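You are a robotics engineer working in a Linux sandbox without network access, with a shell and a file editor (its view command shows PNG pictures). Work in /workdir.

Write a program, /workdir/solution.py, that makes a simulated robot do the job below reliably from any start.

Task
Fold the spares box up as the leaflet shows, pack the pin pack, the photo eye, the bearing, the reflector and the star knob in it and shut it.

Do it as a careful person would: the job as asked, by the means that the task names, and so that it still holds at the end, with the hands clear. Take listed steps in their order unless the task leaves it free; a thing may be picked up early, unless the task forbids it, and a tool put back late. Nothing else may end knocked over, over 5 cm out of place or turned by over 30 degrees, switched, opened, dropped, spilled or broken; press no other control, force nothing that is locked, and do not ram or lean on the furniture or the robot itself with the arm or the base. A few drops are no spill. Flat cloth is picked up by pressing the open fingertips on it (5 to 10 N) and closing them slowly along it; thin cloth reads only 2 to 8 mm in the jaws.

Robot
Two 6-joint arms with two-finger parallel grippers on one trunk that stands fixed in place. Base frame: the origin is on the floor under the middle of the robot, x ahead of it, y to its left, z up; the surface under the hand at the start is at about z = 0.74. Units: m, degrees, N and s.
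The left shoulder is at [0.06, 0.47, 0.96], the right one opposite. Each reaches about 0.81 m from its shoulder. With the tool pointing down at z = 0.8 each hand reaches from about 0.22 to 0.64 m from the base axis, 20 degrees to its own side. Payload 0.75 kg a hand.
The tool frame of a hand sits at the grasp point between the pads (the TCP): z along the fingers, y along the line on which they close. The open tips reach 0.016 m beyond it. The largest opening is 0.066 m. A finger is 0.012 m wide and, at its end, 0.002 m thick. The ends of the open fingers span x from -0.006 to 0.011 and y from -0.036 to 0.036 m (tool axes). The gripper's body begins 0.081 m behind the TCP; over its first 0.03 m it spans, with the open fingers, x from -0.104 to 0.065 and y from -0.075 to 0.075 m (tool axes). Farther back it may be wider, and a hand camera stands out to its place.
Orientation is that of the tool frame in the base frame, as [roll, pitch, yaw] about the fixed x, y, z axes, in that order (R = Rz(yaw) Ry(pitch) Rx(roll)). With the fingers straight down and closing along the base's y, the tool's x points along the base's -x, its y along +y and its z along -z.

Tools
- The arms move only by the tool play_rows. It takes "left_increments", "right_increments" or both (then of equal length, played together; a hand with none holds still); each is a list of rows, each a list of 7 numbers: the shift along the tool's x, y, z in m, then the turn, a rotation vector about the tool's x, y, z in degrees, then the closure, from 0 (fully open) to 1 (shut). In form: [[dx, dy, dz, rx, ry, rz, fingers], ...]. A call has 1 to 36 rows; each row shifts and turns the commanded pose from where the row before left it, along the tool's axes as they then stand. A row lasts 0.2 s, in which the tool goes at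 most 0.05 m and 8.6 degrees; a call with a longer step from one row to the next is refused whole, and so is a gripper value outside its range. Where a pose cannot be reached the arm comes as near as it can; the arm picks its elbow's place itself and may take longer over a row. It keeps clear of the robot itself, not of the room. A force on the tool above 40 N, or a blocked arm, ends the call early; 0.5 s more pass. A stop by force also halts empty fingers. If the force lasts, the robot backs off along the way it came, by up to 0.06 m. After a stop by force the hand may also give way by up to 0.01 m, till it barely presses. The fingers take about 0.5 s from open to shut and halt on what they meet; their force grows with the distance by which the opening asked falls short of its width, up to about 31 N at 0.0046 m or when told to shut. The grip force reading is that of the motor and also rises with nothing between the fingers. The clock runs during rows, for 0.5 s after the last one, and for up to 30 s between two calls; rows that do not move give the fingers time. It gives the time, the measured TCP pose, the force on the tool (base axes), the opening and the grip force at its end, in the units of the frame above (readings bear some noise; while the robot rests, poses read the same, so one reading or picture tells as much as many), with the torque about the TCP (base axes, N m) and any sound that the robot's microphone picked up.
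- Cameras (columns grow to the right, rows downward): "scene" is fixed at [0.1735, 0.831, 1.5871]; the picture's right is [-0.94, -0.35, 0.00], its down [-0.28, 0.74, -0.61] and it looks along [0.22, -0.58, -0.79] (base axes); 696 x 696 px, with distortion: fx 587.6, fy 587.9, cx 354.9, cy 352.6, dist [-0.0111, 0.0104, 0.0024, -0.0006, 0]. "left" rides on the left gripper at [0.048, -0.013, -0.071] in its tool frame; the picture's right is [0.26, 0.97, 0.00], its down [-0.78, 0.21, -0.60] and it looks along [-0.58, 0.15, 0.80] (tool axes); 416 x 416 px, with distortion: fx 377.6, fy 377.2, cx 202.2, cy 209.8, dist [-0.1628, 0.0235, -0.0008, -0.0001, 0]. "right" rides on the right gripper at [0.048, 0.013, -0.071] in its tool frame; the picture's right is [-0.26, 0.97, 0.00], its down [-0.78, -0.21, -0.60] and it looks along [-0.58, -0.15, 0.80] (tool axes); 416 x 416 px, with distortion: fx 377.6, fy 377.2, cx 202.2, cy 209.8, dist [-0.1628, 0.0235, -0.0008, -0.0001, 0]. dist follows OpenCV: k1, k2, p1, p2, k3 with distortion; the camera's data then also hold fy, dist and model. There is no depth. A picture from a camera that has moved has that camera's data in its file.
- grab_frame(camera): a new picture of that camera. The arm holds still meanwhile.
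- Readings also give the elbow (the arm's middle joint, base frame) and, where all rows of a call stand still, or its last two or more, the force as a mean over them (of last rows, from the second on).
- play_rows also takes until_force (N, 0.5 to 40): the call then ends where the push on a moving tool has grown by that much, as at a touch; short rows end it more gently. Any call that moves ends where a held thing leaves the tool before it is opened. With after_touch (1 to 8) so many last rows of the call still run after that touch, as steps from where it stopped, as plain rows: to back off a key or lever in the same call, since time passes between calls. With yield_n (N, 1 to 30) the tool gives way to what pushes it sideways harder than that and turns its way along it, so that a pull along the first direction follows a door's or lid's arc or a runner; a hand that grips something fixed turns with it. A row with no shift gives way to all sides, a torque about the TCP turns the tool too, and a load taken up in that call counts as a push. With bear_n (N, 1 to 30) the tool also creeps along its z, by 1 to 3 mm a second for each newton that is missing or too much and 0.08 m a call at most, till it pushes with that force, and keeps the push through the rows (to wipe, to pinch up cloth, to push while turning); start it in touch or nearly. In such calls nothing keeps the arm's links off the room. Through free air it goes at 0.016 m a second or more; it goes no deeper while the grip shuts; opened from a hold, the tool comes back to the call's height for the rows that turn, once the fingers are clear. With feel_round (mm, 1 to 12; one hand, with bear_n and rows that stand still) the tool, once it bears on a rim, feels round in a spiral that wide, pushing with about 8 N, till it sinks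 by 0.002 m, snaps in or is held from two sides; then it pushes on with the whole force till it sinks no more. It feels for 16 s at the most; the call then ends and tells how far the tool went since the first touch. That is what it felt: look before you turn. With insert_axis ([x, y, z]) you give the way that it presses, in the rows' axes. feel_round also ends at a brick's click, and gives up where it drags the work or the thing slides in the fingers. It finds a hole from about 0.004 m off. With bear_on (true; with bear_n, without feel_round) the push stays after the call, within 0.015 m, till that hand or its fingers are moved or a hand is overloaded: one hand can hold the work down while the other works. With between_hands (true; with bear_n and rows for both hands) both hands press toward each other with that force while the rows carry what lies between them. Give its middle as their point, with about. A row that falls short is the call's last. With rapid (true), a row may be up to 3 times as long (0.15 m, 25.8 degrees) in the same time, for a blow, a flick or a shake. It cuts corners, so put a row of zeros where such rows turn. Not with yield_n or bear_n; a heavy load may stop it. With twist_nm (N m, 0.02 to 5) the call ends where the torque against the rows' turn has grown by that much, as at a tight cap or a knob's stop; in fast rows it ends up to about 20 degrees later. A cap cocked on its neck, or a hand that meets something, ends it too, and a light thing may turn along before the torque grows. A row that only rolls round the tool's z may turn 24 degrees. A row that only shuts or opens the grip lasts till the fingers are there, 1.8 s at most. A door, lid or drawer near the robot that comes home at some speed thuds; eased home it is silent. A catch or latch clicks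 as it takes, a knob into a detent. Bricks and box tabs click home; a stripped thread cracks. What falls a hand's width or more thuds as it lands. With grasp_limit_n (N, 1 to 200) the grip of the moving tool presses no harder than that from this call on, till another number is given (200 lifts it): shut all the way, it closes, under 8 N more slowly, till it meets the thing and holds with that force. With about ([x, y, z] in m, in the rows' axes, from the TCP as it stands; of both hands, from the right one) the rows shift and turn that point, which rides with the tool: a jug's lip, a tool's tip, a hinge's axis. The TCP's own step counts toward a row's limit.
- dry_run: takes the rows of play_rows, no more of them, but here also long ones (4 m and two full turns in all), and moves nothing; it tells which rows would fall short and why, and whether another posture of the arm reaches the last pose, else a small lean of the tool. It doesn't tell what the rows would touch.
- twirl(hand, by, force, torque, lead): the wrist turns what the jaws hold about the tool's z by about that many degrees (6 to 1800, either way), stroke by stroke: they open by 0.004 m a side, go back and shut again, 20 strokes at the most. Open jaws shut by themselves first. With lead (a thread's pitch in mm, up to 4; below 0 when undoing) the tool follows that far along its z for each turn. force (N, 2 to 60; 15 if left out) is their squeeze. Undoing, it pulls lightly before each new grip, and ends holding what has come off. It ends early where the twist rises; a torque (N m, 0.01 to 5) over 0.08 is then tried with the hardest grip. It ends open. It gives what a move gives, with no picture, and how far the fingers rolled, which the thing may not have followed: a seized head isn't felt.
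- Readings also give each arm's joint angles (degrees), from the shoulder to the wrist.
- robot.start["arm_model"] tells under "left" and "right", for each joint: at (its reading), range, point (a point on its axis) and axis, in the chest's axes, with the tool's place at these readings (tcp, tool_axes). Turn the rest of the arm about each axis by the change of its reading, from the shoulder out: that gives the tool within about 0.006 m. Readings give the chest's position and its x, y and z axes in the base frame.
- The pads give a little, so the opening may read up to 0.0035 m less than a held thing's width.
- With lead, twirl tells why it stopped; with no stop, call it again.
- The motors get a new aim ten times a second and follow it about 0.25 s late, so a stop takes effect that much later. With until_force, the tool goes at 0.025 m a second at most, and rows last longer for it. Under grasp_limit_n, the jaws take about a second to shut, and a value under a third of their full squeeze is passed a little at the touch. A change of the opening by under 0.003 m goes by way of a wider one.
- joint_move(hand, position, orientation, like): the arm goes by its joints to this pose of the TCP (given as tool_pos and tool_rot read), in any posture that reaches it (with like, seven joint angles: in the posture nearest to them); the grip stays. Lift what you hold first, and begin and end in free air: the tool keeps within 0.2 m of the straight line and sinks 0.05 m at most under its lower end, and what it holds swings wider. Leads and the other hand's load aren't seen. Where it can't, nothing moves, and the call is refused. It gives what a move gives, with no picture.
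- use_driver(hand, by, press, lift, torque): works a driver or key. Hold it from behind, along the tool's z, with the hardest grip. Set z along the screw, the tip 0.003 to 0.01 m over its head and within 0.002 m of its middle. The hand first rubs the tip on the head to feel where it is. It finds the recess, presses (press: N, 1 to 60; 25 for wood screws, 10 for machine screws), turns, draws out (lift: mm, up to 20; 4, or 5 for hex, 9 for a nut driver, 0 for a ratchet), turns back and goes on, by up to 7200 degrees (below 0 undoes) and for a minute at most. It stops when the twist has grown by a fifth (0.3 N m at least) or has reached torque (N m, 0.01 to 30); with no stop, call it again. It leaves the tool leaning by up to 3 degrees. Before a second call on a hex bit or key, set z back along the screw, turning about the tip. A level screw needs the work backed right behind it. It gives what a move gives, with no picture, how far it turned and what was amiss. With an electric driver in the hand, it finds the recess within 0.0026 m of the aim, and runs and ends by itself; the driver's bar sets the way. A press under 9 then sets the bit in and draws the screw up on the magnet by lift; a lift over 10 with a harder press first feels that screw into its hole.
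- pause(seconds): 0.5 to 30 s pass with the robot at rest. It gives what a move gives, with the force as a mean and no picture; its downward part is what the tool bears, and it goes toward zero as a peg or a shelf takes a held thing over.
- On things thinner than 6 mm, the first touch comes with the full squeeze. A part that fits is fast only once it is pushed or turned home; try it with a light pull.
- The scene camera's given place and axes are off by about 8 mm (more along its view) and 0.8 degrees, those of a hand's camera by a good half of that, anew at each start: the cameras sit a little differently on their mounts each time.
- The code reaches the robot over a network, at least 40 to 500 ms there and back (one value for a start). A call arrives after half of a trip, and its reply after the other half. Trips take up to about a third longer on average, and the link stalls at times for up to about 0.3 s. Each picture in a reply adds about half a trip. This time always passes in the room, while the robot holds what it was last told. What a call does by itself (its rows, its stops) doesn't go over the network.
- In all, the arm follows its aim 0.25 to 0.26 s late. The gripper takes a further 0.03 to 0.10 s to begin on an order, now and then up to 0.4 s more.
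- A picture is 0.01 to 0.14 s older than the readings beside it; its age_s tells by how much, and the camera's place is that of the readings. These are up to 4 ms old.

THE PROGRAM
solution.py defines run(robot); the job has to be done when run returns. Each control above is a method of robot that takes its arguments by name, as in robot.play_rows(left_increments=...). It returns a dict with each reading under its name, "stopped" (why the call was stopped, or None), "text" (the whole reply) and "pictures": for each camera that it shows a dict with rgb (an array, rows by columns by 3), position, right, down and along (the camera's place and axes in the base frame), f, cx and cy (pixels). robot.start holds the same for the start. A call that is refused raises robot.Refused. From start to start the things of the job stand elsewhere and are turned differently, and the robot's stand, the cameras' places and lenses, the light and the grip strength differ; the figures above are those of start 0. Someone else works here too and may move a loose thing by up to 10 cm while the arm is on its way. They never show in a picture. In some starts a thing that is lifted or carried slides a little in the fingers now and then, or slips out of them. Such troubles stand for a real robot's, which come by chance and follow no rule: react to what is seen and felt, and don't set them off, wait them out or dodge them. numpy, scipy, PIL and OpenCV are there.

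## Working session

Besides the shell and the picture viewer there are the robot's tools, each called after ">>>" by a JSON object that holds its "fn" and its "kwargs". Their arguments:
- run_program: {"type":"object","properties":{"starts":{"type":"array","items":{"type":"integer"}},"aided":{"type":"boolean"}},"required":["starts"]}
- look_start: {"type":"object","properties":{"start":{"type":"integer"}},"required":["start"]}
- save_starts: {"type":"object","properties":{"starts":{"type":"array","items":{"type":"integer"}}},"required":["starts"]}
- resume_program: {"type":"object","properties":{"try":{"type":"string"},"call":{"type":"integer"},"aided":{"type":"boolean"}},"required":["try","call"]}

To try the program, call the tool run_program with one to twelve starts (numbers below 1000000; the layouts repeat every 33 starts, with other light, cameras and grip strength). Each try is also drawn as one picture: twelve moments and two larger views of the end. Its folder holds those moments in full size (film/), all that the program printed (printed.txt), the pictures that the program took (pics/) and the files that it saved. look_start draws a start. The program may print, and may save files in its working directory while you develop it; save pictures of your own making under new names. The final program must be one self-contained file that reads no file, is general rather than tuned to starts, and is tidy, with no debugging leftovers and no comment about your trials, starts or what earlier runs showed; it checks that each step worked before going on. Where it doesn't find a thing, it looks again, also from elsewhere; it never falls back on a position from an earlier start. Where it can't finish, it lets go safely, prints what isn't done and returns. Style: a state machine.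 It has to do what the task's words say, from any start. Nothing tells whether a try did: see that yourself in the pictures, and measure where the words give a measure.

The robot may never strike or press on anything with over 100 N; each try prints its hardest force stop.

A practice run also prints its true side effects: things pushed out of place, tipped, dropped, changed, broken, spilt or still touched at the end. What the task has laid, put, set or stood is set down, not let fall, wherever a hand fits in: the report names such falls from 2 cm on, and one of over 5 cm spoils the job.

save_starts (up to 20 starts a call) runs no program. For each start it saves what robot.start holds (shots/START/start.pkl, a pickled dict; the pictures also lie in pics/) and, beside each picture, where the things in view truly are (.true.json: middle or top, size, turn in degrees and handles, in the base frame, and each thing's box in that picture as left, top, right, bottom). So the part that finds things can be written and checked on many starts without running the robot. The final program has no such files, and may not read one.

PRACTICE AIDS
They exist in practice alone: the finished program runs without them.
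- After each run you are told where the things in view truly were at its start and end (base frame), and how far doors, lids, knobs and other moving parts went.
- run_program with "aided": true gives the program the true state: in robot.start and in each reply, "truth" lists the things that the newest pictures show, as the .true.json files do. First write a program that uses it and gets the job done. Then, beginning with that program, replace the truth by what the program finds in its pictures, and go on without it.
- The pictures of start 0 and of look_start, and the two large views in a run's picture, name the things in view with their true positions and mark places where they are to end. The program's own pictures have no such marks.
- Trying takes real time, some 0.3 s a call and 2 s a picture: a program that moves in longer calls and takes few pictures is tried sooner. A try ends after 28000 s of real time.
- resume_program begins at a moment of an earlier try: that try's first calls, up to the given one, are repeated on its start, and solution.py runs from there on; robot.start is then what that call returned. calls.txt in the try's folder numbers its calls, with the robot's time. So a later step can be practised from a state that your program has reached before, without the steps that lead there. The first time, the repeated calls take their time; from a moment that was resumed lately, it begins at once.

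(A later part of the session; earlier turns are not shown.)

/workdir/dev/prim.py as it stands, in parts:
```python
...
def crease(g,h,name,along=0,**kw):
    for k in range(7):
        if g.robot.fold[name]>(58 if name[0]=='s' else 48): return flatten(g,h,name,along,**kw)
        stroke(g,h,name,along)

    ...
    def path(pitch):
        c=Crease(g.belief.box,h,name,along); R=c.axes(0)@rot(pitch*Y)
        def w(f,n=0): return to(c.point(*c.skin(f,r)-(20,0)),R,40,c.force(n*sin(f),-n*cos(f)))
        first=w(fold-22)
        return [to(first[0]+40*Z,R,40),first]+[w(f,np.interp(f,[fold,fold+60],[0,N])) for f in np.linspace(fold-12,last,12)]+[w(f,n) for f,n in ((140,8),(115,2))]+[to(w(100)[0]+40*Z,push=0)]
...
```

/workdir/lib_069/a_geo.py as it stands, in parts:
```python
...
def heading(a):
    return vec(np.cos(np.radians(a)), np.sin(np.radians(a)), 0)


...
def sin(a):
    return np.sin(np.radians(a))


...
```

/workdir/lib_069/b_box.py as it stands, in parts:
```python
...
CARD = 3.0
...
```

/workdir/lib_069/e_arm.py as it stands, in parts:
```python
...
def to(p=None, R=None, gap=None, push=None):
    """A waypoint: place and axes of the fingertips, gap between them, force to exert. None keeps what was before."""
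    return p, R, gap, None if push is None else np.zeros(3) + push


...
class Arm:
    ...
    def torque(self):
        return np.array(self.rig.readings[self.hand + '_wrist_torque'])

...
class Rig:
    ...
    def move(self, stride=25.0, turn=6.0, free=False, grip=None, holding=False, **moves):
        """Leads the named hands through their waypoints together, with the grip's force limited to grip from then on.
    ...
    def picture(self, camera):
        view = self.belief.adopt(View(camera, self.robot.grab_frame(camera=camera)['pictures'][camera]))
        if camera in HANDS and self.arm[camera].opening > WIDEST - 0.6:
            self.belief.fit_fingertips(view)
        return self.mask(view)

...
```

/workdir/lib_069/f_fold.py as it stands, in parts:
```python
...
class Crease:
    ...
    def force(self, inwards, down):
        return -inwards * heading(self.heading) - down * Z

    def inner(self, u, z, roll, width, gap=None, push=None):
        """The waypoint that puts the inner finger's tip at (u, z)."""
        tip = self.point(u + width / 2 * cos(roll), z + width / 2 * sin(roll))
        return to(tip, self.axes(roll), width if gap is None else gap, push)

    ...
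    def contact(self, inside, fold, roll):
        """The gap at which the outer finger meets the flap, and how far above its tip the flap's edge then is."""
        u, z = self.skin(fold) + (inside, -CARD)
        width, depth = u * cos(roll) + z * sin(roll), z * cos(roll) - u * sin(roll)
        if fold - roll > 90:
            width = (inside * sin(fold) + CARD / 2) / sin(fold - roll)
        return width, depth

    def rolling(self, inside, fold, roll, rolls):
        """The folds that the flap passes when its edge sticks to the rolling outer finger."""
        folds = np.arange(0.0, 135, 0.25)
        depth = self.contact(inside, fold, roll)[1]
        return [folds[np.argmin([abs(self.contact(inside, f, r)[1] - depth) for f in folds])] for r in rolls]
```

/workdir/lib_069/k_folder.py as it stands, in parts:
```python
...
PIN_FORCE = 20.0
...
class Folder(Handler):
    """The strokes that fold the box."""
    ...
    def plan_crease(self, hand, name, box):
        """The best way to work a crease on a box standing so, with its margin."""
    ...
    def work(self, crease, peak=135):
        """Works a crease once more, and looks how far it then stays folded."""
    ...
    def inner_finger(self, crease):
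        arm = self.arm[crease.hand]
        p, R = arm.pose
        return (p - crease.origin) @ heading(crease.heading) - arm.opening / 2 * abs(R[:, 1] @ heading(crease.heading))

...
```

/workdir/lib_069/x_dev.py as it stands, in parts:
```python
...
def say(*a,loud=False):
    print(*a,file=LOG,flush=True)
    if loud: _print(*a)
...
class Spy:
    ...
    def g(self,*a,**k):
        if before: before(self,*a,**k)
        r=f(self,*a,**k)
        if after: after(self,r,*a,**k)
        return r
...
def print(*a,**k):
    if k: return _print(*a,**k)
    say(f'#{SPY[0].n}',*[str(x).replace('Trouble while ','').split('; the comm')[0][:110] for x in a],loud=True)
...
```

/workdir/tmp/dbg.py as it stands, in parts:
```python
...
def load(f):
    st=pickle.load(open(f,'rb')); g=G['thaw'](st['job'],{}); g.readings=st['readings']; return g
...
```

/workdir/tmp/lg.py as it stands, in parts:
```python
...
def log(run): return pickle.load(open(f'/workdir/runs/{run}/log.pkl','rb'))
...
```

```bash
cd /workdir; cat > tmp/fresh.py <<'E'
"""fresh strokes: per run the outcomes"""
exec(open('/workdir/tmp/lg.py').read())
import re
for d in sorted(sum((glob.glob(f'/workdir/runs/{r}_start*') for r in sys.argv[1:]),[])):
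    if not os.path.exists(d+'/calls.pkl'): continue
    C=pickle.load(open(d+'/calls.pkl','rb')); byn={c['n']:c for c in C}
    works=[(int(m[1]),m[2],int(m[3])) for m in re.finditer(r' #(\d+) work ([a-z+-]+) (-?\d+) ',open(d+'/log.txt').read())]
    out=[]
    for k,(n,name,f) in enumerate(works):
        if f: continue
        end=works[k+1][0] if k+1<len(works) else 10**6
        st=[c for c in C if n<c['n']<=end and c['who'][1]=='stroke' or n<c['n']<=end and c['who'][0]=='stroke']
        if len(st)<3: continue
        h='right' if name=='inner' else 'left'
        out.append((name,st[2]['r'][h+'_finger_force']>2,st[0]['r'][h+'_finger_force'],st[0]['r'][h+'_opening']*1000))
    s=''; last=None
    for name,ok,sq,op in out:
        if name!=last: s+=f' {name}({sq:.0f},{op:.0f}):'; last=name
        s+='Y' if ok else '.'
    print(os.path.basename(d),s)
E
python tmp/fresh.py 066 067 068 069
```

```text
066_start17  side-(16,63):. side+(16,60):Y inner(15,62):Y
066_start20  side+(15,58):. side-(16,64):Y
066_start25  side+(15,61):Y. side-(15,62):. inner(14,63):Y wing-(14,61):Y wing+(15,63):. flap(15,60):.Y
066_start26  side+(16,63):. side-(16,60):Y inner(10,56):. wing-(16,62):.....Y wing+(15,62):.Y
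066_start29  side-(14,62):..Y side+(17,61):.. inner(16,60):.
066_start30  side+(14,62):Y side-(15,60):. inner(12,58):Y wing-(14,61):....Y wing+(16,62):Y flap(16,61):Y
066_start32  side-(16,57):.Y side+(15,61):Y inner(15,61):. wing-(14,61):.. wing+(15,62):. flap(14,61):.
066_start33  side+(15,63):. side-(16,62):Y inner(14,60):Y wing+(17,61):Y flap(15,62):Y
066_start34  side-(16,62):. side+(15,64):. inner(14,62):Y wing-(16,63):Y wing+(17,63):. flap(16,62):Y
066_start38  side-(15,63):. side+(16,61):Y inner(14,62):Y wing-(14,62):. wing+(15,61):Y flap(15,62):.
066_start48  side+(15,62):.. side-(16,63):. inner(15,63):. wing-(15,63):. wing+(16,63):. flap(16,63):Y
066_start49  side-(16,64):. side+(16,62):. inner(16,60):Y wing-(15,61):. wing+(15,62):Y flap(16,60):.Y
067_start35  side-(14,63):Y side+(16,61):.Y inner(10,62):. wing-(10,60):.....Y wing+(10,61):Y flap(10,62):Y
067_start36  side-(12,62):.Y side+(19,61):Y inner(16,59):Y wing-(12,62):Y wing+(12,62):.Y flap(12,62):Y
067_start37  side-(10,62):.Y side+(10,61):Y inner(10,63):Y wing-(10,61):.Y wing+(9,65):Y flap(10,63):Y
067_start39  side+(11,62):Y side-(12,62):.Y inner(19,62):Y wing-(13,62):Y wing+(11,62):Y flap(15,62):.Y
067_start40  side-(12,63):Y side+(12,62):Y
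067_start41  side-(11,61):..Y side+(11,62):Y inner(17,58):Y wing-(11,61):.Y wing+(13,63):Y flap(14,62):Y
067_start42  side-(19,62):.Y side+(9,63):..Y inner(3,54):..Y wing-(13,59):.Y wing+(10,63):Y flap(18,62):Y
067_start43  side-(19,62):Y side+(17,60):.Y
067_start44  side+(15,62):..Y side-(10,62):.Y inner(18,60):Y
067_start45  side+(19,62):.Y side-(11,61):Y inner(15,64):Y wing-(14,60):.Y wing+(22,60):Y flap(19,62):Y
067_start46  side-(20,59):.Y side+(19,63):.Y inner(14,64):.Y wing-(12,63):Y wing+(12,65):Y flap(12,62):Y
067_start47  side-(19,60):.Y side+(19,63):.Y inner(10,64):Y wing-(15,60):Y wing+(10,61):Y flap(16,63):Y
068_start51  side-(10,63):.Y side+(10,61):.Y inner(10,62):Y wing-(11,61):Y wing+(11,60):Y flap(11,62):Y
068_start52  side-(9,61):.Y side+(10,62):Y inner(10,62):Y wing-(10,60):Y wing+(10,64):Y flap(10,63):Y
068_start54  side-(10,61):.Y side+(10,63):..Y inner(10,63):Y wing-(9,63):..Y wing+(10,62):Y flap(10,62):Y
068_start55  side-(13,65):Y side+(13,65):Y inner(11,60):Y wing-(11,60):.Y wing+(10,63):Y flap(10,62):Y
068_start56  side-(10,63):.Y side+(10,62):Y inner(10,62):Y wing-(10,64):Y wing+(10,62):Y flap(10,62):Y
068_start57  side+(11,60):Y side-(11,62):.Y inner(11,63):Y wing-(11,61):Y wing+(11,62):Y flap(11,62):Y
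068_start60  side-(11,62):Y side+(11,63):.Y inner(11,62):Y wing-(11,64):.....Y wing+(11,62):Y flap(11,62):Y
068_start61  side+(10,62):......Y side-(10,62):Y inner(10,62):Y wing-(10,62):.Y wing+(10,63):Y flap(10,62):Y
068_start64  side-(10,60):.Y side+(10,62):YYY inner(10,63):Y wing-(10,61):.Y wing+(10,62):.Y flap(10,62):Y
068_start70  side-(12,62):Y side+(12,61):Y inner(12,63):Y wing-(12,61):Y wing+(11,60):.Y flap(11,62):Y
068_start74  side-(12,60):.Y side+(12,62):Y inner(12,63):Y wing-(12,62):Y wing+(12,65):Y flap(11,63):Y
068_start79  side-(10,61):Y side+(10,62):Y inner(10,61):Y wing-(9,63):Y wing+(10,63):Y flap(10,61):Y
069_start66  side+(10,62):Y side-(10,64):Y inner(10,63):Y wing-(9,62):Y wing+(10,60):Y flap(10,62):Y
069_start67  side-(10,61):....Y side+(10,62):.Y inner(10,64):Y wing-(10,61):.Y wing+(10,62):Y flap(9,64):Y
069_start68  side+(10,62):Y side-(10,60):..Y inner(10,63):Y wing-(10,61):.Y wing+(10,62):Y flap(10,62):Y
069_start69  side-(10,61):Y side+(9,62):Y inner(10,62):Y wing-(10,62):.Y wing+(10,63):Y flap(10,63):Y
069_start71  side-(12,59):Y side+(12,61):Y inner(12,62):Y wing-(13,61):Y wing+(12,61):Y flap(12,61):Y
069_start72  side+(11,62):Y side-(11,61):Y inner(11,64):Y wing-(11,62):Y wing+(11,64):Y
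069_start73  side-(11,61):Y side+(12,64):Y inner(11,62):Y wing-(11,62):Y wing+(11,63):Y flap(10,61):Y
069_start75  side-(10,61):.Y side+(10,62):.Y inner(10,62):Y wing-(10,64):.Y wing+(10,62):Y flap(10,63):Y
069_start76  side-(9,62):Y side+(10,61):.Y inner(10,61):Y wing-(10,62):.Y wing+(10,62):Y flap(10,60):..Y
069_start77  side+(10,62):Y side-(10,62):Y inner(10,62):Y wing-(10,62):.Y wing+(10,61):Y flap(9,62):Y
069_start78  side+(10,60):.Y side-(10,62):Y inner(10,62):Y wing-(10,60):Y wing+(10,63):Y flap(10,62):Y
069_start85  side-(11,61):.........................Y side+(12,61):..............
```

```bash
cd /workdir; python tmp/ov.py f 069_start72:349,350,352,624 && echo ok; cat tmp/ov.py
```

```text
349 484 63 {'wing-': (86, 99, 31, 1)}
350 485 63 {'wing-': (86, 99, 31, 1)}
352 108 12 {'wing-': (87, 99, 28, 5)}
624 484 127 {'wing-': (86, 101, 74, 31)}
ok
"""ov.py [t] RUN:n,n ... overlays of refits (t: with the true folds)"""
_a=__import__('sys').argv[1:]; __name__='x'; exec(open('/workdir/tmp/relook.py').read())
ims=[]; T=False
for a in _a:
    if a in 'tf': T=a=='t'; continue
    run,ns=a.split(':'); G=groups(log(run))
    for n in ns.split(','):
        grp=min(G,key=lambda g:abs(g[-1]['n']-int(n)))
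        if T:
            for e in grp: e['belief']['x'][FOLDS]=[grp[-1]['fold'][k] for k in CREASES]; e['unsure']={}
        b,views=refit(grp); print(n,b.matched.sum(),b.missed.sum(),{k:(round(b.box.fold[k]),round(t),int(b.matched[NAMES.index(k)]),int(b.missed[NAMES.index(k)])) for k,t in grp[-1]['fold'].items() if abs(t-b.box.fold[k])>3})
        ims+=[label(overlay(b,v),n) for v in views]
sheet(ims,cols=min(3,len(ims)),size=520)
```

View /workdir/tmp/m.png

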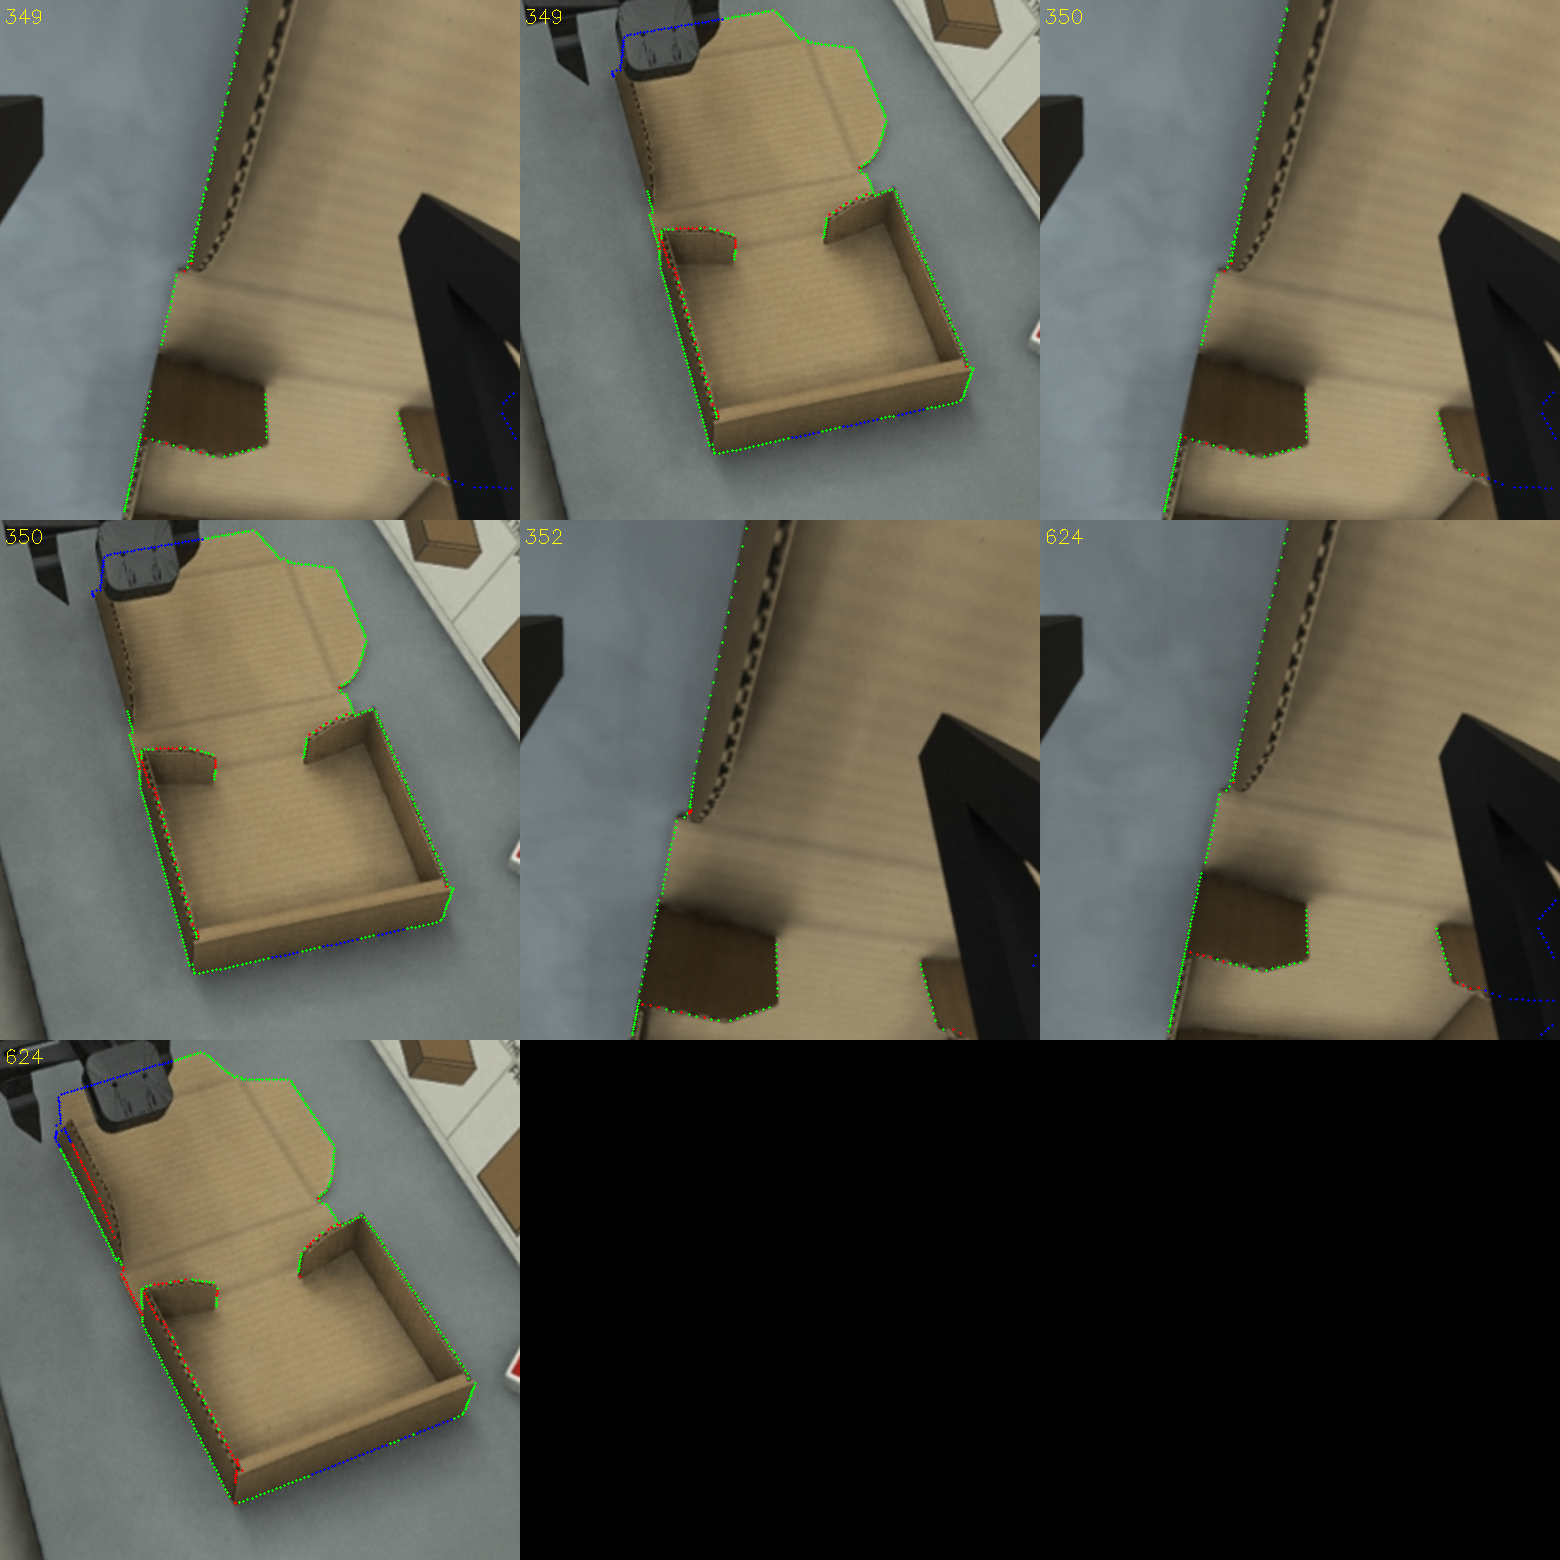

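```bash
cd /workdir; grep -l "variant" dev/*.py | tail -5; f=$(grep -l "def variant" dev/*.py | xargs ls -t | head -1); echo $f; cat $f; awk '/\] pack/{f=1} f' runs/069_start75/log.txt | cut -c1-200 | head -50
```

```text
dev/v1.py
dev/v1.py

MOST_TROUBLES=9
def variant(g):
    global EAR_PEAK
    k=int(abs(g.robot.start['right_tool_pos'][0])*1e4)%2
    EAR_PEAK=(126,142)[k]
    return EAR_PEAK
#488 t=915 [1318s cpu 51] pack
 #488 stow pin pack [532. 442.] left [-3.4 15.   0. ] -90 15
 #488 take pin pack [532. 442.] left [-3.4 15.   0. ]
   spot pin pack l True [533.7 440.6] err [ 3.3 -1.6] 0 z11 tilt0
  #498 look l+s 143/85 err[-0.7 -2.6] -0.5 back ear-=97(100) 
  #505 look l 101/5 err[-0.6 -3.6] -0.6 back ear-=97(100) 
   spot pin pack l True [326.4   2.3] err [-2.4 -3.3] -1 z14 tilt0
 #505 stow photo eye [ 504. -286.] right [22.5 15.   0. ] 90 15
 #505 take photo eye [ 504. -286.] right [22.5 15.   0. ]
   spot photo eye r True [ 503.3 -286.7] err [ 3.7 -1.3] -1 z10 tilt0
  #515 look r+s 126/85 err[-0. -5.] -0.5 back ear-=96(100) 
  #522 look r 93/40 err[-1.6 -0.1] -0.8 back ear-=97(100) 
   spot photo eye r True [363.8 -19.4] err [0.2 4.4] -1 z13 tilt0
 #522 stow bearing [ 532. -202.] right [29.6 15.   0. ] 90 15
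 #522 take bearing [ 532. -202.] right [29.6 15.   0. ]
   spot bearing r True [ 529.3 -204.7] err [ 0.7 -2.3]  z8 tilt0
  #531 look r+s 188/132 err[-1.  -2.5] -0.4 back ear-=96(100) 
  #538 look r 103/22 err[-1.3 -4.4] -0.8 back ear-=96(100) 
   spot bearing r True [412.2 -28.6] err [ 0.8 -2.4]  z11 tilt0
 #538 stow reflector [ 378. -258.] right [33.7 15.   0. ] 90 15
 #538 take reflector [ 378. -258.] right [33.7 15.   0. ]
   spot reflector r True [ 379.4 -259.6] err [-0.4 -1.4] -1 z8 tilt0
  #547 poor fit 131/181
#547 packing the parts: the box is not as it was
#547 t=1014 [1443s cpu 54] recover
  #556 poor fit 64/394
  #556 poor fit 0/7
  #556 look s 152/103 err[-0.7 -3.9] -0.7 flap=48(54) back ear-=96(100) 
   spot star knob s False [ 420. -328.] err [-2. -6.]  z12 tilt0
#556 t=1031 [1461s cpu 55] pack
 #556 stow reflector [ 378.7 -257.8] right [36. 15.  0.] 90 15
 #556 take reflector [ 378.7 -257.8] right [36. 15.  0.]
   spot reflector r True [ 379.8 -259.3] err [-0.8 -1.7] 0 z8 tilt0
  #565 poor fit 134/180
#565 packing the parts: the box is not as it was
#565 t=1045 [1479s cpu 56] recover
  #574 poor fit 64/378
  #574 poor fit 0/7
  #574 look s 150/110 err[-0.8 -4. ] -0.8 flap=48(54) back ear-=96(100) 
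   spot star knob s False [ 420. -328.] err [-2. -6.]  z12 tilt0
#574 t=1061 [1497s cpu 57] pack
 #574 stow reflector [ 382.  -256.7] right [36. 15.  0.] 90 15
 #574 take reflector [ 382.  -256.7] right [36. 15.  0.]
   spot reflector r True [ 383.  -258.2] err [-1.  -1.8] 0 z8 tilt0
  #583 poor fit 128/177
#583 packing the parts: the box is not as it was
#583 t=1076 [1513s cpu 57] recover
  #592 poor fit 65/370
  #592 poor fit 0/7
  #592 look s 151/107 err[-0.8 -4.4] -0.8 flap=47(54) back ear-=96(100) 
```

```bash
cd /workdir; cat lib/e_arm.py; cat tmp/relook.py
```

```text
# ---------------------------------------------------------------- moving the arms

LEAST_CHANGE = 3.3
JOINT_GIVE = vec(0.73, 0.22, 0.25, 1.05, 0.7, 4.0)  # degrees for each newton metre


class Trouble(Exception):
    """A step cannot be done as planned."""


class Stopped(Trouble):
    """The robot ended a move early."""


def trailing(q, way):
    """How far each joint's aim must lead for the joint to rest at q after moving the given way (-1 to 1)."""
    upper, fore = sin(q[1] + BEND), sin(q[1] + q[2])
    high = vec(0.3, -0.3 - 0.3 * upper, 0.05, 0.25, 0.2, 0.3)
    low = vec(-0.28, -0.39 - 1.25 * upper - 0.79 * fore, -0.85, -0.05, -0.05, -0.25)
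    return (high + low) / 2 + way * (high - low) / 2


def to(p=None, R=None, gap=None, push=None):
    """A waypoint: place and axes of the fingertips, gap between them, force to exert. None keeps what was before."""
    return p, R, gap, None if push is None else np.zeros(3) + push


def raised(hand, p, R, height):
    """The pose lifted to at least a height, and drawn in as far as the arm's length then asks."""
    p = vec(p[0], p[1], max(p[2], height))
    for _ in range(10):
        if room(hand, p, R) < 0.5:
            p = p + 5 * unit((SHOULDER[hand] - p) * (1, 1, 0))
    return p, R


class Arm:
    """Turns true fingertip poses into rows, allowing for the joints' offsets, friction and give."""

    def __init__(self, rig, hand):
        self.rig, self.hand = rig, hand
        self.way, self.push, self.load = np.zeros(6), np.zeros(3), None
        self.gap = self.order = min(self.opening, WIDEST)
        self.settle()

    @property
    def joints(self):
        return inverse(self.hand, *read_pose(self.rig.readings, self.hand))

    @property
    def pose(self):
        return forward(self.hand, self.joints + self.rig.belief.offsets(self.hand))

    @property
    def opening(self):
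        return self.rig.readings[self.hand + '_opening'] * 1000

    @property
    def laden(self):
        return self.load is not None and self.opening > 8

    @property
    def squeeze(self):
        return self.rig.readings[self.hand + '_finger_force']

    @property
    def torque(self):
        return np.array(self.rig.readings[self.hand + '_wrist_torque'])

    def solids(self):
        """The corners of blocks that hold the whole arm as it stands."""
        joints, _, p, R = chain(self.hand, self.joints + self.rig.belief.offsets(self.hand))
        cube = (2 * CORNERS - 1) * 0.8 * LINK_RADIUS
        links = [np.r_[start + cube, end + cube] for start, end in zip(joints[1:3], joints[2:4])]
        return links + list(block_corners(hand_blocks(self.opening), p, R))

    def fingers(self):
        """The corners of solids that hold the two fingers."""
        p, R = self.pose
        half = self.opening / 2
        corners = np.array([(x, y, z) for z, low, high in ((1, half, half + 5), (-30, half, half + 22), (-62, 0.5 * half, half + 30))
                            for y in (low, high) for x in (-9, 10)])
        return [p + corners * (1, side, 1) @ R.T for side in (-1, 1)]

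    def cloud(self):
        """Points all over the hand and the forearm."""
        joints, _, p, R = chain(self.hand, self.joints + self.rig.belief.offsets(self.hand))
        hand = [np.stack(np.meshgrid(*[np.linspace(a, b, int((b - a) / 25) + 2) for a, b in block.T]), -1).reshape(-1, 3)
                for block in hand_blocks(self.opening)]
        forearm = np.linspace(joints[2], joints[3], 10)[:, None] + LINK_RADIUS * np.r_[np.eye(3), -np.eye(3)]
        return np.r_[p + np.concatenate(hand) @ R.T, forearm.reshape(-1, 3)]

    def settle(self):
        """In free air: takes the arm's aim to be the one that leaves it where it now rests."""
        self.goal = self.joints
        self.aim = forward(self.hand, self.goal + trailing(self.goal, self.way))
        self.p, self.R = self.pose

    def halt(self):
        """After a stop the robot holds the arm where it stands, and pushes no more."""
        self.way, self.push = np.zeros(6), np.zeros(3)
        self.settle()
        if self.squeeze < 3:
            self.gap = self.order = min(self.opening, WIDEST)

    def solve(self, p, R):
        if room(self.hand, p, R) < 0:
            raise Trouble(f'the {self.hand} hand cannot reach {p.round()}')
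        return inverse(self.hand, p, R) - self.rig.belief.offsets(self.hand)

    def steps(self, waypoints, stride, turn):
        p, R, gap, push = self.p, self.R, self.gap, self.push
        steps = []
        for waypoint in waypoints:
            p1, R1, gap1, push1 = (old if new is None else new for old, new in zip((p, R, gap, push), waypoint))
            swing = rotvec(R.T @ R1)
            need = max(np.linalg.norm(p1 - p) / stride, np.linalg.norm(swing) / turn, np.linalg.norm(push1 - push) / 4)
            count = max(1, int(np.ceil(need - 1e-6)))
            steps += [(p + (p1 - p) * t, R @ rot(swing * t), gap + (gap1 - gap) * t, push + (push1 - push) * t)
                      for t in np.arange(1, count + 1) / count]
            p, R, gap, push = p1, R1, gap1, push1
        return steps

    def orders(self, gaps):
        """The gripper's orders for a run of gaps: it answers a small change by opening first, so changes are pooled."""
        orders = [gaps[-1]]
        for gap in gaps[-2::-1]:
            orders.append(gap if abs(gap - orders[-1]) > LEAST_CHANGE else orders[-1])
        return [self.order if abs(order - self.order) <= LEAST_CHANGE else order for order in orders[::-1]]

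    def row(self, step, order):
        q = self.solve(*step[:2])
        load = np.degrees(jacobian(self.hand, q)[0]).T @ step[3] / 1000
        loaded = min(1, np.linalg.norm(step[3]) / 8)
        self.way = np.clip(self.way + (q - self.goal) / 0.08, -1, 1)
        way = (1 - loaded) * self.way + loaded * 0.6 * np.clip(load / 2, -1, 1)
        p, R = forward(self.hand, q + JOINT_GIVE * load + trailing(q, way))
        p0, R0 = self.aim
        shift = (p - TIP_BEYOND_TCP * R[:, 2] - p0 + TIP_BEYOND_TCP * R0[:, 2]) @ R0
        turn = rotvec(R0.T @ R)
        shift, turn = shift * min(1, 49.5 / (np.linalg.norm(shift) + 1e-9)), turn * min(1, 8.5 / (np.linalg.norm(turn) + 1e-9))
        R = R0 @ rot(turn)
        self.goal, self.aim = q, (p0 + R0 @ shift + TIP_BEYOND_TCP * (R - R0)[:, 2], R)
        self.p, self.R, self.gap, self.push = step
        self.order = order
        return [float(v) for v in (*shift / 1000, *turn, np.clip(1 - order / WIDEST, 0, 1))]


class Rig:
    """The robot: both arms, the cameras and the belief that ties them to the box."""

    def __init__(self, robot):
        self.robot, self.readings, self.clicks = robot, robot.start, 0
        self.belief = Belief(robot.start)
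        self.arm = {hand: Arm(self, hand) for hand in HANDS}

    def move(self, stride=25.0, turn=6.0, free=False, grip=None, holding=False, **moves):
        """Leads the named hands through their waypoints together, with the grip's force limited to grip from then on.

        Card that slips from the fingers stops the robot; the move then goes on, unless a hand has lost what it is to hold.
        """
        options = {} if grip is None else {'grasp_limit_n': grip}
        paths = {hand: self.arm[hand].steps(waypoints, stride, turn) for hand, waypoints in moves.items()}
        length, done, slips = max(map(len, paths.values())), 0, 0
        for hand, path in paths.items():
            path += [path[-1]] * (length - len(path))
            for step in path:
                self.arm[hand].solve(*step[:2])
            paths[hand] = list(zip(path, self.arm[hand].orders([step[2] for step in path])))
        while done < length:
            rows = {hand + '_increments': [self.arm[hand].row(*step) for step in path[done:done + 36]] for hand, path in paths.items()}
            self.readings = self.robot.play_rows(**rows, **options)
            self.clicks += self.readings['text'].count('click')
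            reason = self.readings['stopped'] or ('a pose was out of reach' if 'out of reach' in self.readings['text'] else '')
            if not reason:
                done += 36
                continue
            for hand in HANDS:
                if hand in paths or hand + ' hand' in reason:
                    self.arm[hand].halt()
            slipped = re.search(r'row (\d+).*left the tool', reason)
            loaded = [self.arm[hand] for hand in paths if self.arm[hand].load]
            if holding or not slipped or slips > 2 or not all(arm.laden for arm in loaded):
                raise Stopped(reason)
            for arm in loaded:
                arm.load.fallen = True
            done, slips = done + int(slipped[1]) - 1, slips + 1
        if free:
            for hand in paths:
                self.arm[hand].settle()

    def wait(self, seconds):
        self.readings = self.robot.pause(seconds=seconds)

    def insist(self, hand, tolerance=1.0, most=25.0, tries=3):
        """Pushes harder or softer till a loaded hand stands where it was sent; gives the way still missing."""
        arm = self.arm[hand]
        for _ in range(tries):
            miss = arm.p - arm.pose[0]
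            if np.linalg.norm(miss) < tolerance:
                break
            J = jacobian(hand, arm.goal)[0]
            push = arm.push + np.linalg.solve(J * JOINT_GIVE @ np.degrees(J).T / 1000, miss)
            self.move(**{hand: [to(push=push * min(1, most / np.linalg.norm(push))), to()]})
        return arm.p - arm.pose[0]

    def aimed(self, hand, target, distance, azimuth, elevation, spin=0):
        """The fingertips' pose at which the hand camera looks at a target, along a heading and downwards."""
        along = cos(elevation) * heading(azimuth) - sin(elevation) * Z
        right = heading(azimuth + 90)
        at, axes = self.belief.seat[hand]
        R = rot(spin * along) @ np.c_[right, np.cross(along, right), along] @ axes.T
        return target - distance * along - R @ at, R

    def picture(self, camera):
        view = self.belief.adopt(View(camera, self.robot.grab_frame(camera=camera)['pictures'][camera]))
        if camera in HANDS and self.arm[camera].opening > WIDEST - 0.6:
            self.belief.fit_fingertips(view)
        return self.mask(view)

    def mask(self, view):
        """Marks what the arms hide in a scene picture, or the fingers in a hand's picture."""
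        scene = view.camera == 'scene'
        for solid in self.arm['left'].solids() + self.arm['right'].solids() if scene else self.arm[view.camera].fingers():
            cv2.fillConvexPoly(view.arms, cv2.convexHull(view.project(solid).round().astype(np.int32)), 1)
        if scene:
            view.hidden = np.maximum(view.hidden, view.arms)
        return view
"""relook.py RUN [from to]: refits the logged looks from the logged priors"""
exec(open('/workdir/tmp/lg.py').read())
import time
def groups(L):
    G=[]
    for e in L:
        if G and G[-1][-1]['n']==e['n']-1 and e['cam']!=G[-1][-1]['cam'] and len(G[-1])<2: G[-1].append(e)
        else: G.append([e])
    return G
def conv(u):
    if OLD or not u or isinstance(next(iter(u.values()))[0],dict): return u
    r={k:[{k:a} for a in v] for k,v in u.items() if k not in('front','top') and not(k=='inner' and 'front' in u)}
    if 'front' in u: r['f']=[dict(zip(('front','top','inner'),o)) for o in ((89,80,99),(50,50,47),(51,31,69),(45,5,20),(25,3,15),(3,0,12))]
    return r
OLD=os.environ.get('OLD')
if OLD: exec(compile(''.join(open(f).read() for f in sorted(glob.glob('/workdir/lib_063/[a-w]_*.py'))),'lib','exec'))
def refit(grp,shift=5):
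    g=Bench.__new__(Bench); g.belief=belief(grp[0]); g.unsure=conv(grp[0]['unsure']); views=[]; g.belief.__dict__.setdefault('locked',{}); g.worked=grp[0].get('worked') or {k:np.arange(min(o[k] for o in v)-15,max(o[k] for o in v)+21,5) for v in g.unsure.values() for k in v[0]}
    for e in grp:
        v=view(e,g.belief); views.append(v)
        g.readings=e['last']; g.arm={h:Arm(g,h) for h in HANDS}; g.mask(v)
    g.belief.expect_box(shift=shift,turn=shift/2.5); g.belief.loosen_folds(1.0)
    b=g.best_fit(g.belief,views)
    for v in views: b.place(v)
    return b,views
def overlay(b,v,size=520):
    rim=visible_rim(b.box,v); uv=rim.uv; off,found,hid=find_borders(v,rim,3) if len(uv) else ([],[],[])
    im=v.rgb; o=np.zeros(2)
    if v.camera=='scene': u=np.clip(v.project(b.box.at(0,60)).astype(int),150,546); o=u-150; im=im[o[1]:o[1]+300,o[0]:o[0]+300]
    k=size/len(im); im=cv2.resize(im,(size,size),interpolation=cv2.INTER_CUBIC)
    for q,d,f,h in zip(uv,off,found,hid): cv2.circle(im,tuple(((q-o+.5)*k).astype(int)),1,(0,255,0) if f and abs(d)<1.5 else (0,0,255) if h else (255,0,0),-1)
    return im
if __name__=='__main__':
  for run in sys.argv[1].split(','):
    L=log(run); lo,hi=map(int,sys.argv[2:4]) if len(sys.argv)>2 else (19,9999); ims=[]
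    for grp in groups(L):
        e=grp[-1]
        if not lo<=e['n']<=hi: continue
        t=time.process_time(); b,views=refit(grp); seen={TN[k[11:]] for x in grp for k in x['truth'] if k[11:] in TN}
        bad=' '.join(f"{k}={b.box.fold[k]:.0f}({a:.0f},was {belief(grp[0]).box.fold[k]:.0f}; {b.matched[NAMES.index(k)]}/{b.missed[NAMES.index(k)]})" for k,a in e['fold'].items() if abs(a-b.box.fold[k])>5 and k in seen)
        if bad or len(sys.argv)>2: print(run[-7:],e['n'],'+'.join(x['cam'][0] for x in grp),f'{b.matched.sum()}/{b.missed.sum()} {time.process_time()-t:.1f}s',bad)
        if len(sys.argv)>4: ims+=[label(overlay(b,v),e['n']) for v in views]
    if ims: sheet(ims,cols=min(3,len(ims)),size=520)
```

```bash
cd /workdir; python tmp/ov.py f 069_start75:498,531,547,556
```

```text
498 140 88 {'lid': (8, 4, 0, 0), 'flap': (50, 54, 10, 28), 'back ear-': (97, 100, 9, 3)}
531 185 130 {'flap': (50, 54, 19, 29), 'back ear-': (96, 100, 6, 12)}
547 130 175 {'flap': (50, 54, 9, 49)}
556 152 100 {'flap': (49, 54, 28, 28), 'back ear-': (96, 100, 6, 13)}
```

View /workdir/tmp/m.png

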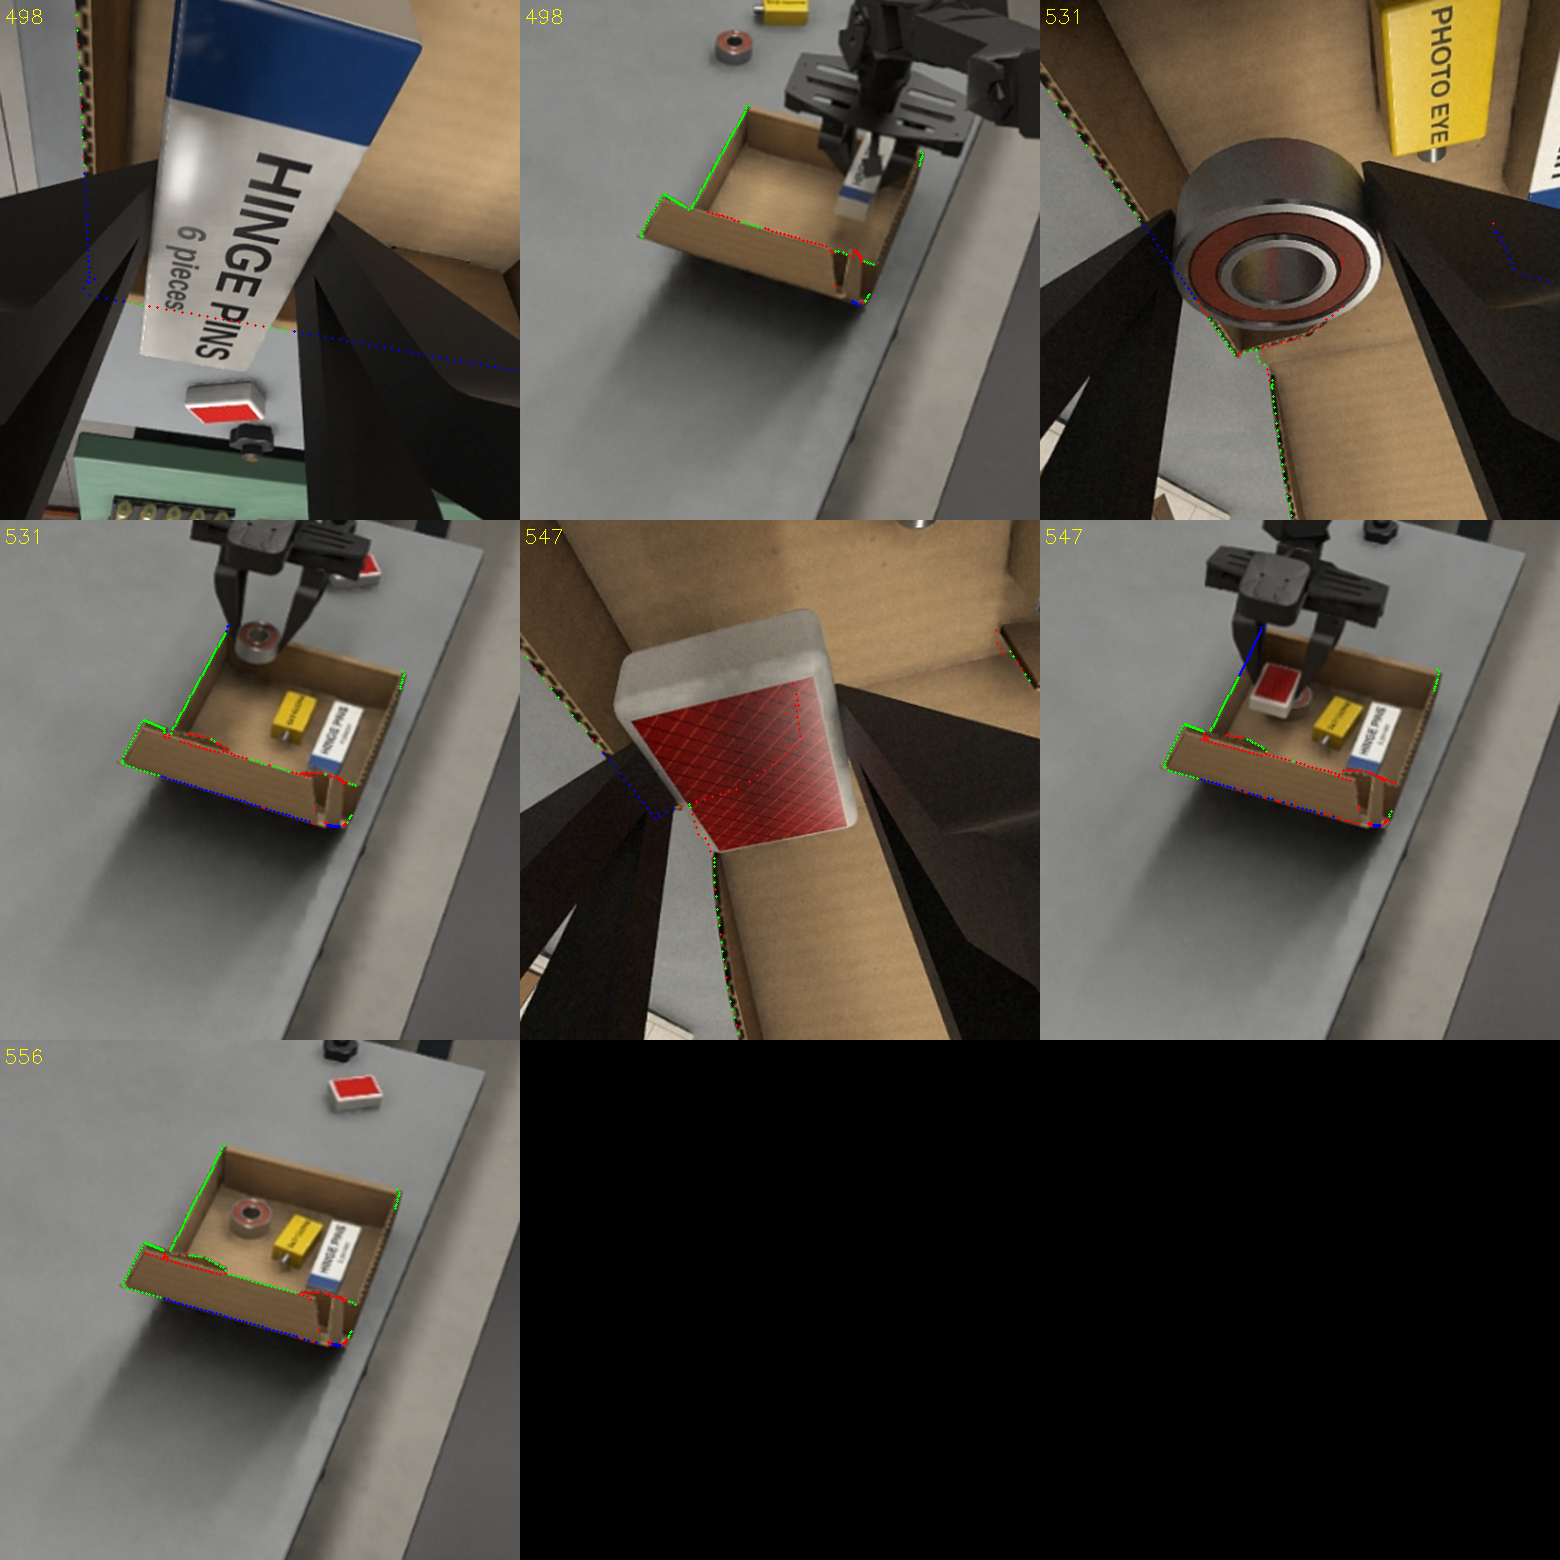

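```bash
cd /workdir; cat /tmp/ed1.py; cat lib/a_geo.py | sed -n 1,158p | grep -n "def hand_blocks" -A22; grep -n "block" lib/h_parts.py; sed -n 1,30p lib/h_parts.py
```

```text
import re
def sub(path, old, new, count=1):
    s=open(path).read()
    assert s.count(old)>=1, (path, old[:60])
    assert count!=1 or s.count(old)==1, (path, 'many', old[:60])
    open(path,'w').write(s.replace(old,new))
133:def hand_blocks(gap):
134-    """Blocks (lowest and highest corner, in tool axes from the fingertips) that hold the fingers, gripper and camera."""
135-    half = gap / 2
136-    return np.array([((-6, -half - 8, -14), (11, half + 8, 0)), ((-8, -half - 19, -40), (11, half + 19, -14)),
137-                     ((-12, -0.6 * half - 30, -97), (12, 0.6 * half + 30, -40)), ((-25, -75, -135), (25, 75, -97)),
138-                     ((-104, -27, -150), (-25, 27, -100)), ((25, -32, -110), (65, 32, -73)), ((-35, -35, -230), (35, 35, -135))])
139-
140-
141-def block_corners(blocks, p, R):
142-    return p + (blocks[:, :1] + CORNERS * (blocks[:, 1:] - blocks[:, :1])) @ R.T
143-
144-
145-def distance_to_line(points, start, end):
146-    way = end - start
147-    along = np.clip((points - start) @ way / (way @ way), 0, 1)
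148-    return np.linalg.norm(points - start - along[..., None] * way, axis=-1)
149-
150-
151-def clearance(hand, p, R, blocks, cloud):
152-    """How far a reachable pose keeps hand and forearm from a cloud of points, the robot's body and the table."""
153-    corners = block_corners(blocks, p, R)
154-    body = np.maximum(corners[..., 0] - BODY_FRONT, corners[..., 2] - BODY_TOP).min()
155-    local = ((cloud - p) @ R)[:, None]
52:        self.block = np.array([(-length, -breadth, level - height), (length, breadth, level)])


# ---------------------------------------------------------------- the spare parts

WHITE, PRINT, BLUE, YELLOW, RED = (215, 215, 210), (165, 165, 162), (45, 80, 160), (205, 170, 25), (185, 30, 30)
ORANGE, STEEL, BLACK, BRASS = (175, 75, 55), (125, 125, 125), (55, 55, 55), (200, 160, 75)


def oblong(first, last, width):
    return np.array([(first, -width / 2, 0), (last, -width / 2, 0), (last, width / 2, 0), (first, width / 2, 0)], float)


def circle(diameter):
    return np.array([diameter / 2 * heading(a) for a in range(0, 360, 15)])


def traits(rgb):
    """Brightness, redness and yellowness, in a measure that the strength of the light only shifts."""
    red, green, blue = np.moveaxis(np.log(np.asarray(rgb, np.float32) + 20), -1, 0)
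    return np.stack([(red + green + blue) / 3, red - green, 0.6 * (green - blue)], -1)


def dull_glare(picture, tint, radius):
    """Glare pales a glossy colour but keeps its hue: each patch of that hue gets its full colour back, over glare and print."""
    redness, yellowness = picture[..., 0] - picture[..., 1], picture[..., 1] - picture[..., 2]
    strength = {YELLOW: np.minimum(yellowness - redness - 28, redness + 12), BLUE: -yellowness - 14,
                RED: np.minimum(redness - 20, redness - 4.5 * yellowness)}[tint]
    weight, light = (cv2.morphologyEx(np.clip(image, 0, 1), cv2.MORPH_CLOSE, disc(radius))[..., None]
                     for image in (strength / 10, picture.max(2) / max(tint)))
    picture += weight * (light * tint - picture)
```

```bash
cd /workdir; cat > dev/e90.py <<'E'

def slow_stroke(self, crease, inside, roll, peak):
    hand, fold = crease.hand, crease.fold
    end = roll + 27 * crease.length / 63
    rolls = np.linspace(roll, end, 11)[1:]
    width, grip = crease.contact(inside, fold, roll)[0], 12.5
    gap = crease.contact(inside, crease.rolling(inside, fold, roll, rolls)[-1], end)[0] - 10
    arm=self.arm[hand]
    def rep(t):
        p,R=arm.pose; h=heading(crease.heading)
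        r=np.degrees(np.arcsin(R[:,2]@h))
        say(t,f"roll {r:.1f} inner {self.inner_finger(crease):.1f} z {p[2]-arm.opening/2*sin(r):.1f} open {arm.opening:.1f} sq {arm.squeeze:.1f} F {np.array(self.readings[hand+'_contact_force'])@np.c_[h,Z]} T {arm.torque@heading(crease.heading+90):.2f}",end='') if 0 else say(t,f"roll {r:.1f} inner {self.inner_finger(crease):.1f} z {p[2]-arm.opening/2*sin(r):.1f} open {arm.opening:.1f} sq {arm.squeeze:.1f} F {np.array(self.readings[hand+'_contact_force'])@np.c_[h,Z]} T {arm.torque@heading(crease.heading+90):.2f}",f"true {self.robot.fold[crease.name]:.1f}",loud=True)
    self.picture('left'); rep('pre')
    self.move(**{hand: [crease.inner(-inside, CARD, roll, width, gap), to(), to()]}, grip=grip)
    self.picture('left'); rep('grip')
    inside += np.clip(self.arm[hand].opening + 1.5 - width, -3, 3)
    for f, r in zip(crease.rolling(inside, fold, roll, rolls), rolls):
        self.move(**{hand: [crease.inner(-inside, CARD, r, crease.contact(inside, f, r)[0] - 1.5, gap, crease.force(min(3, (r + 3) / 4), PIN_FORCE))]},grip=grip)
        self.picture('left'); rep(f'r={r:.1f} f={f:.1f}')
Folder.stroke=slow_stroke
def main(g):
    g.work(g.plan_crease('left','side-',g.box)[1])
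E
./mk -r 069_start85/ck_36 -e dev/e90.py
```

```text
(no output)
```

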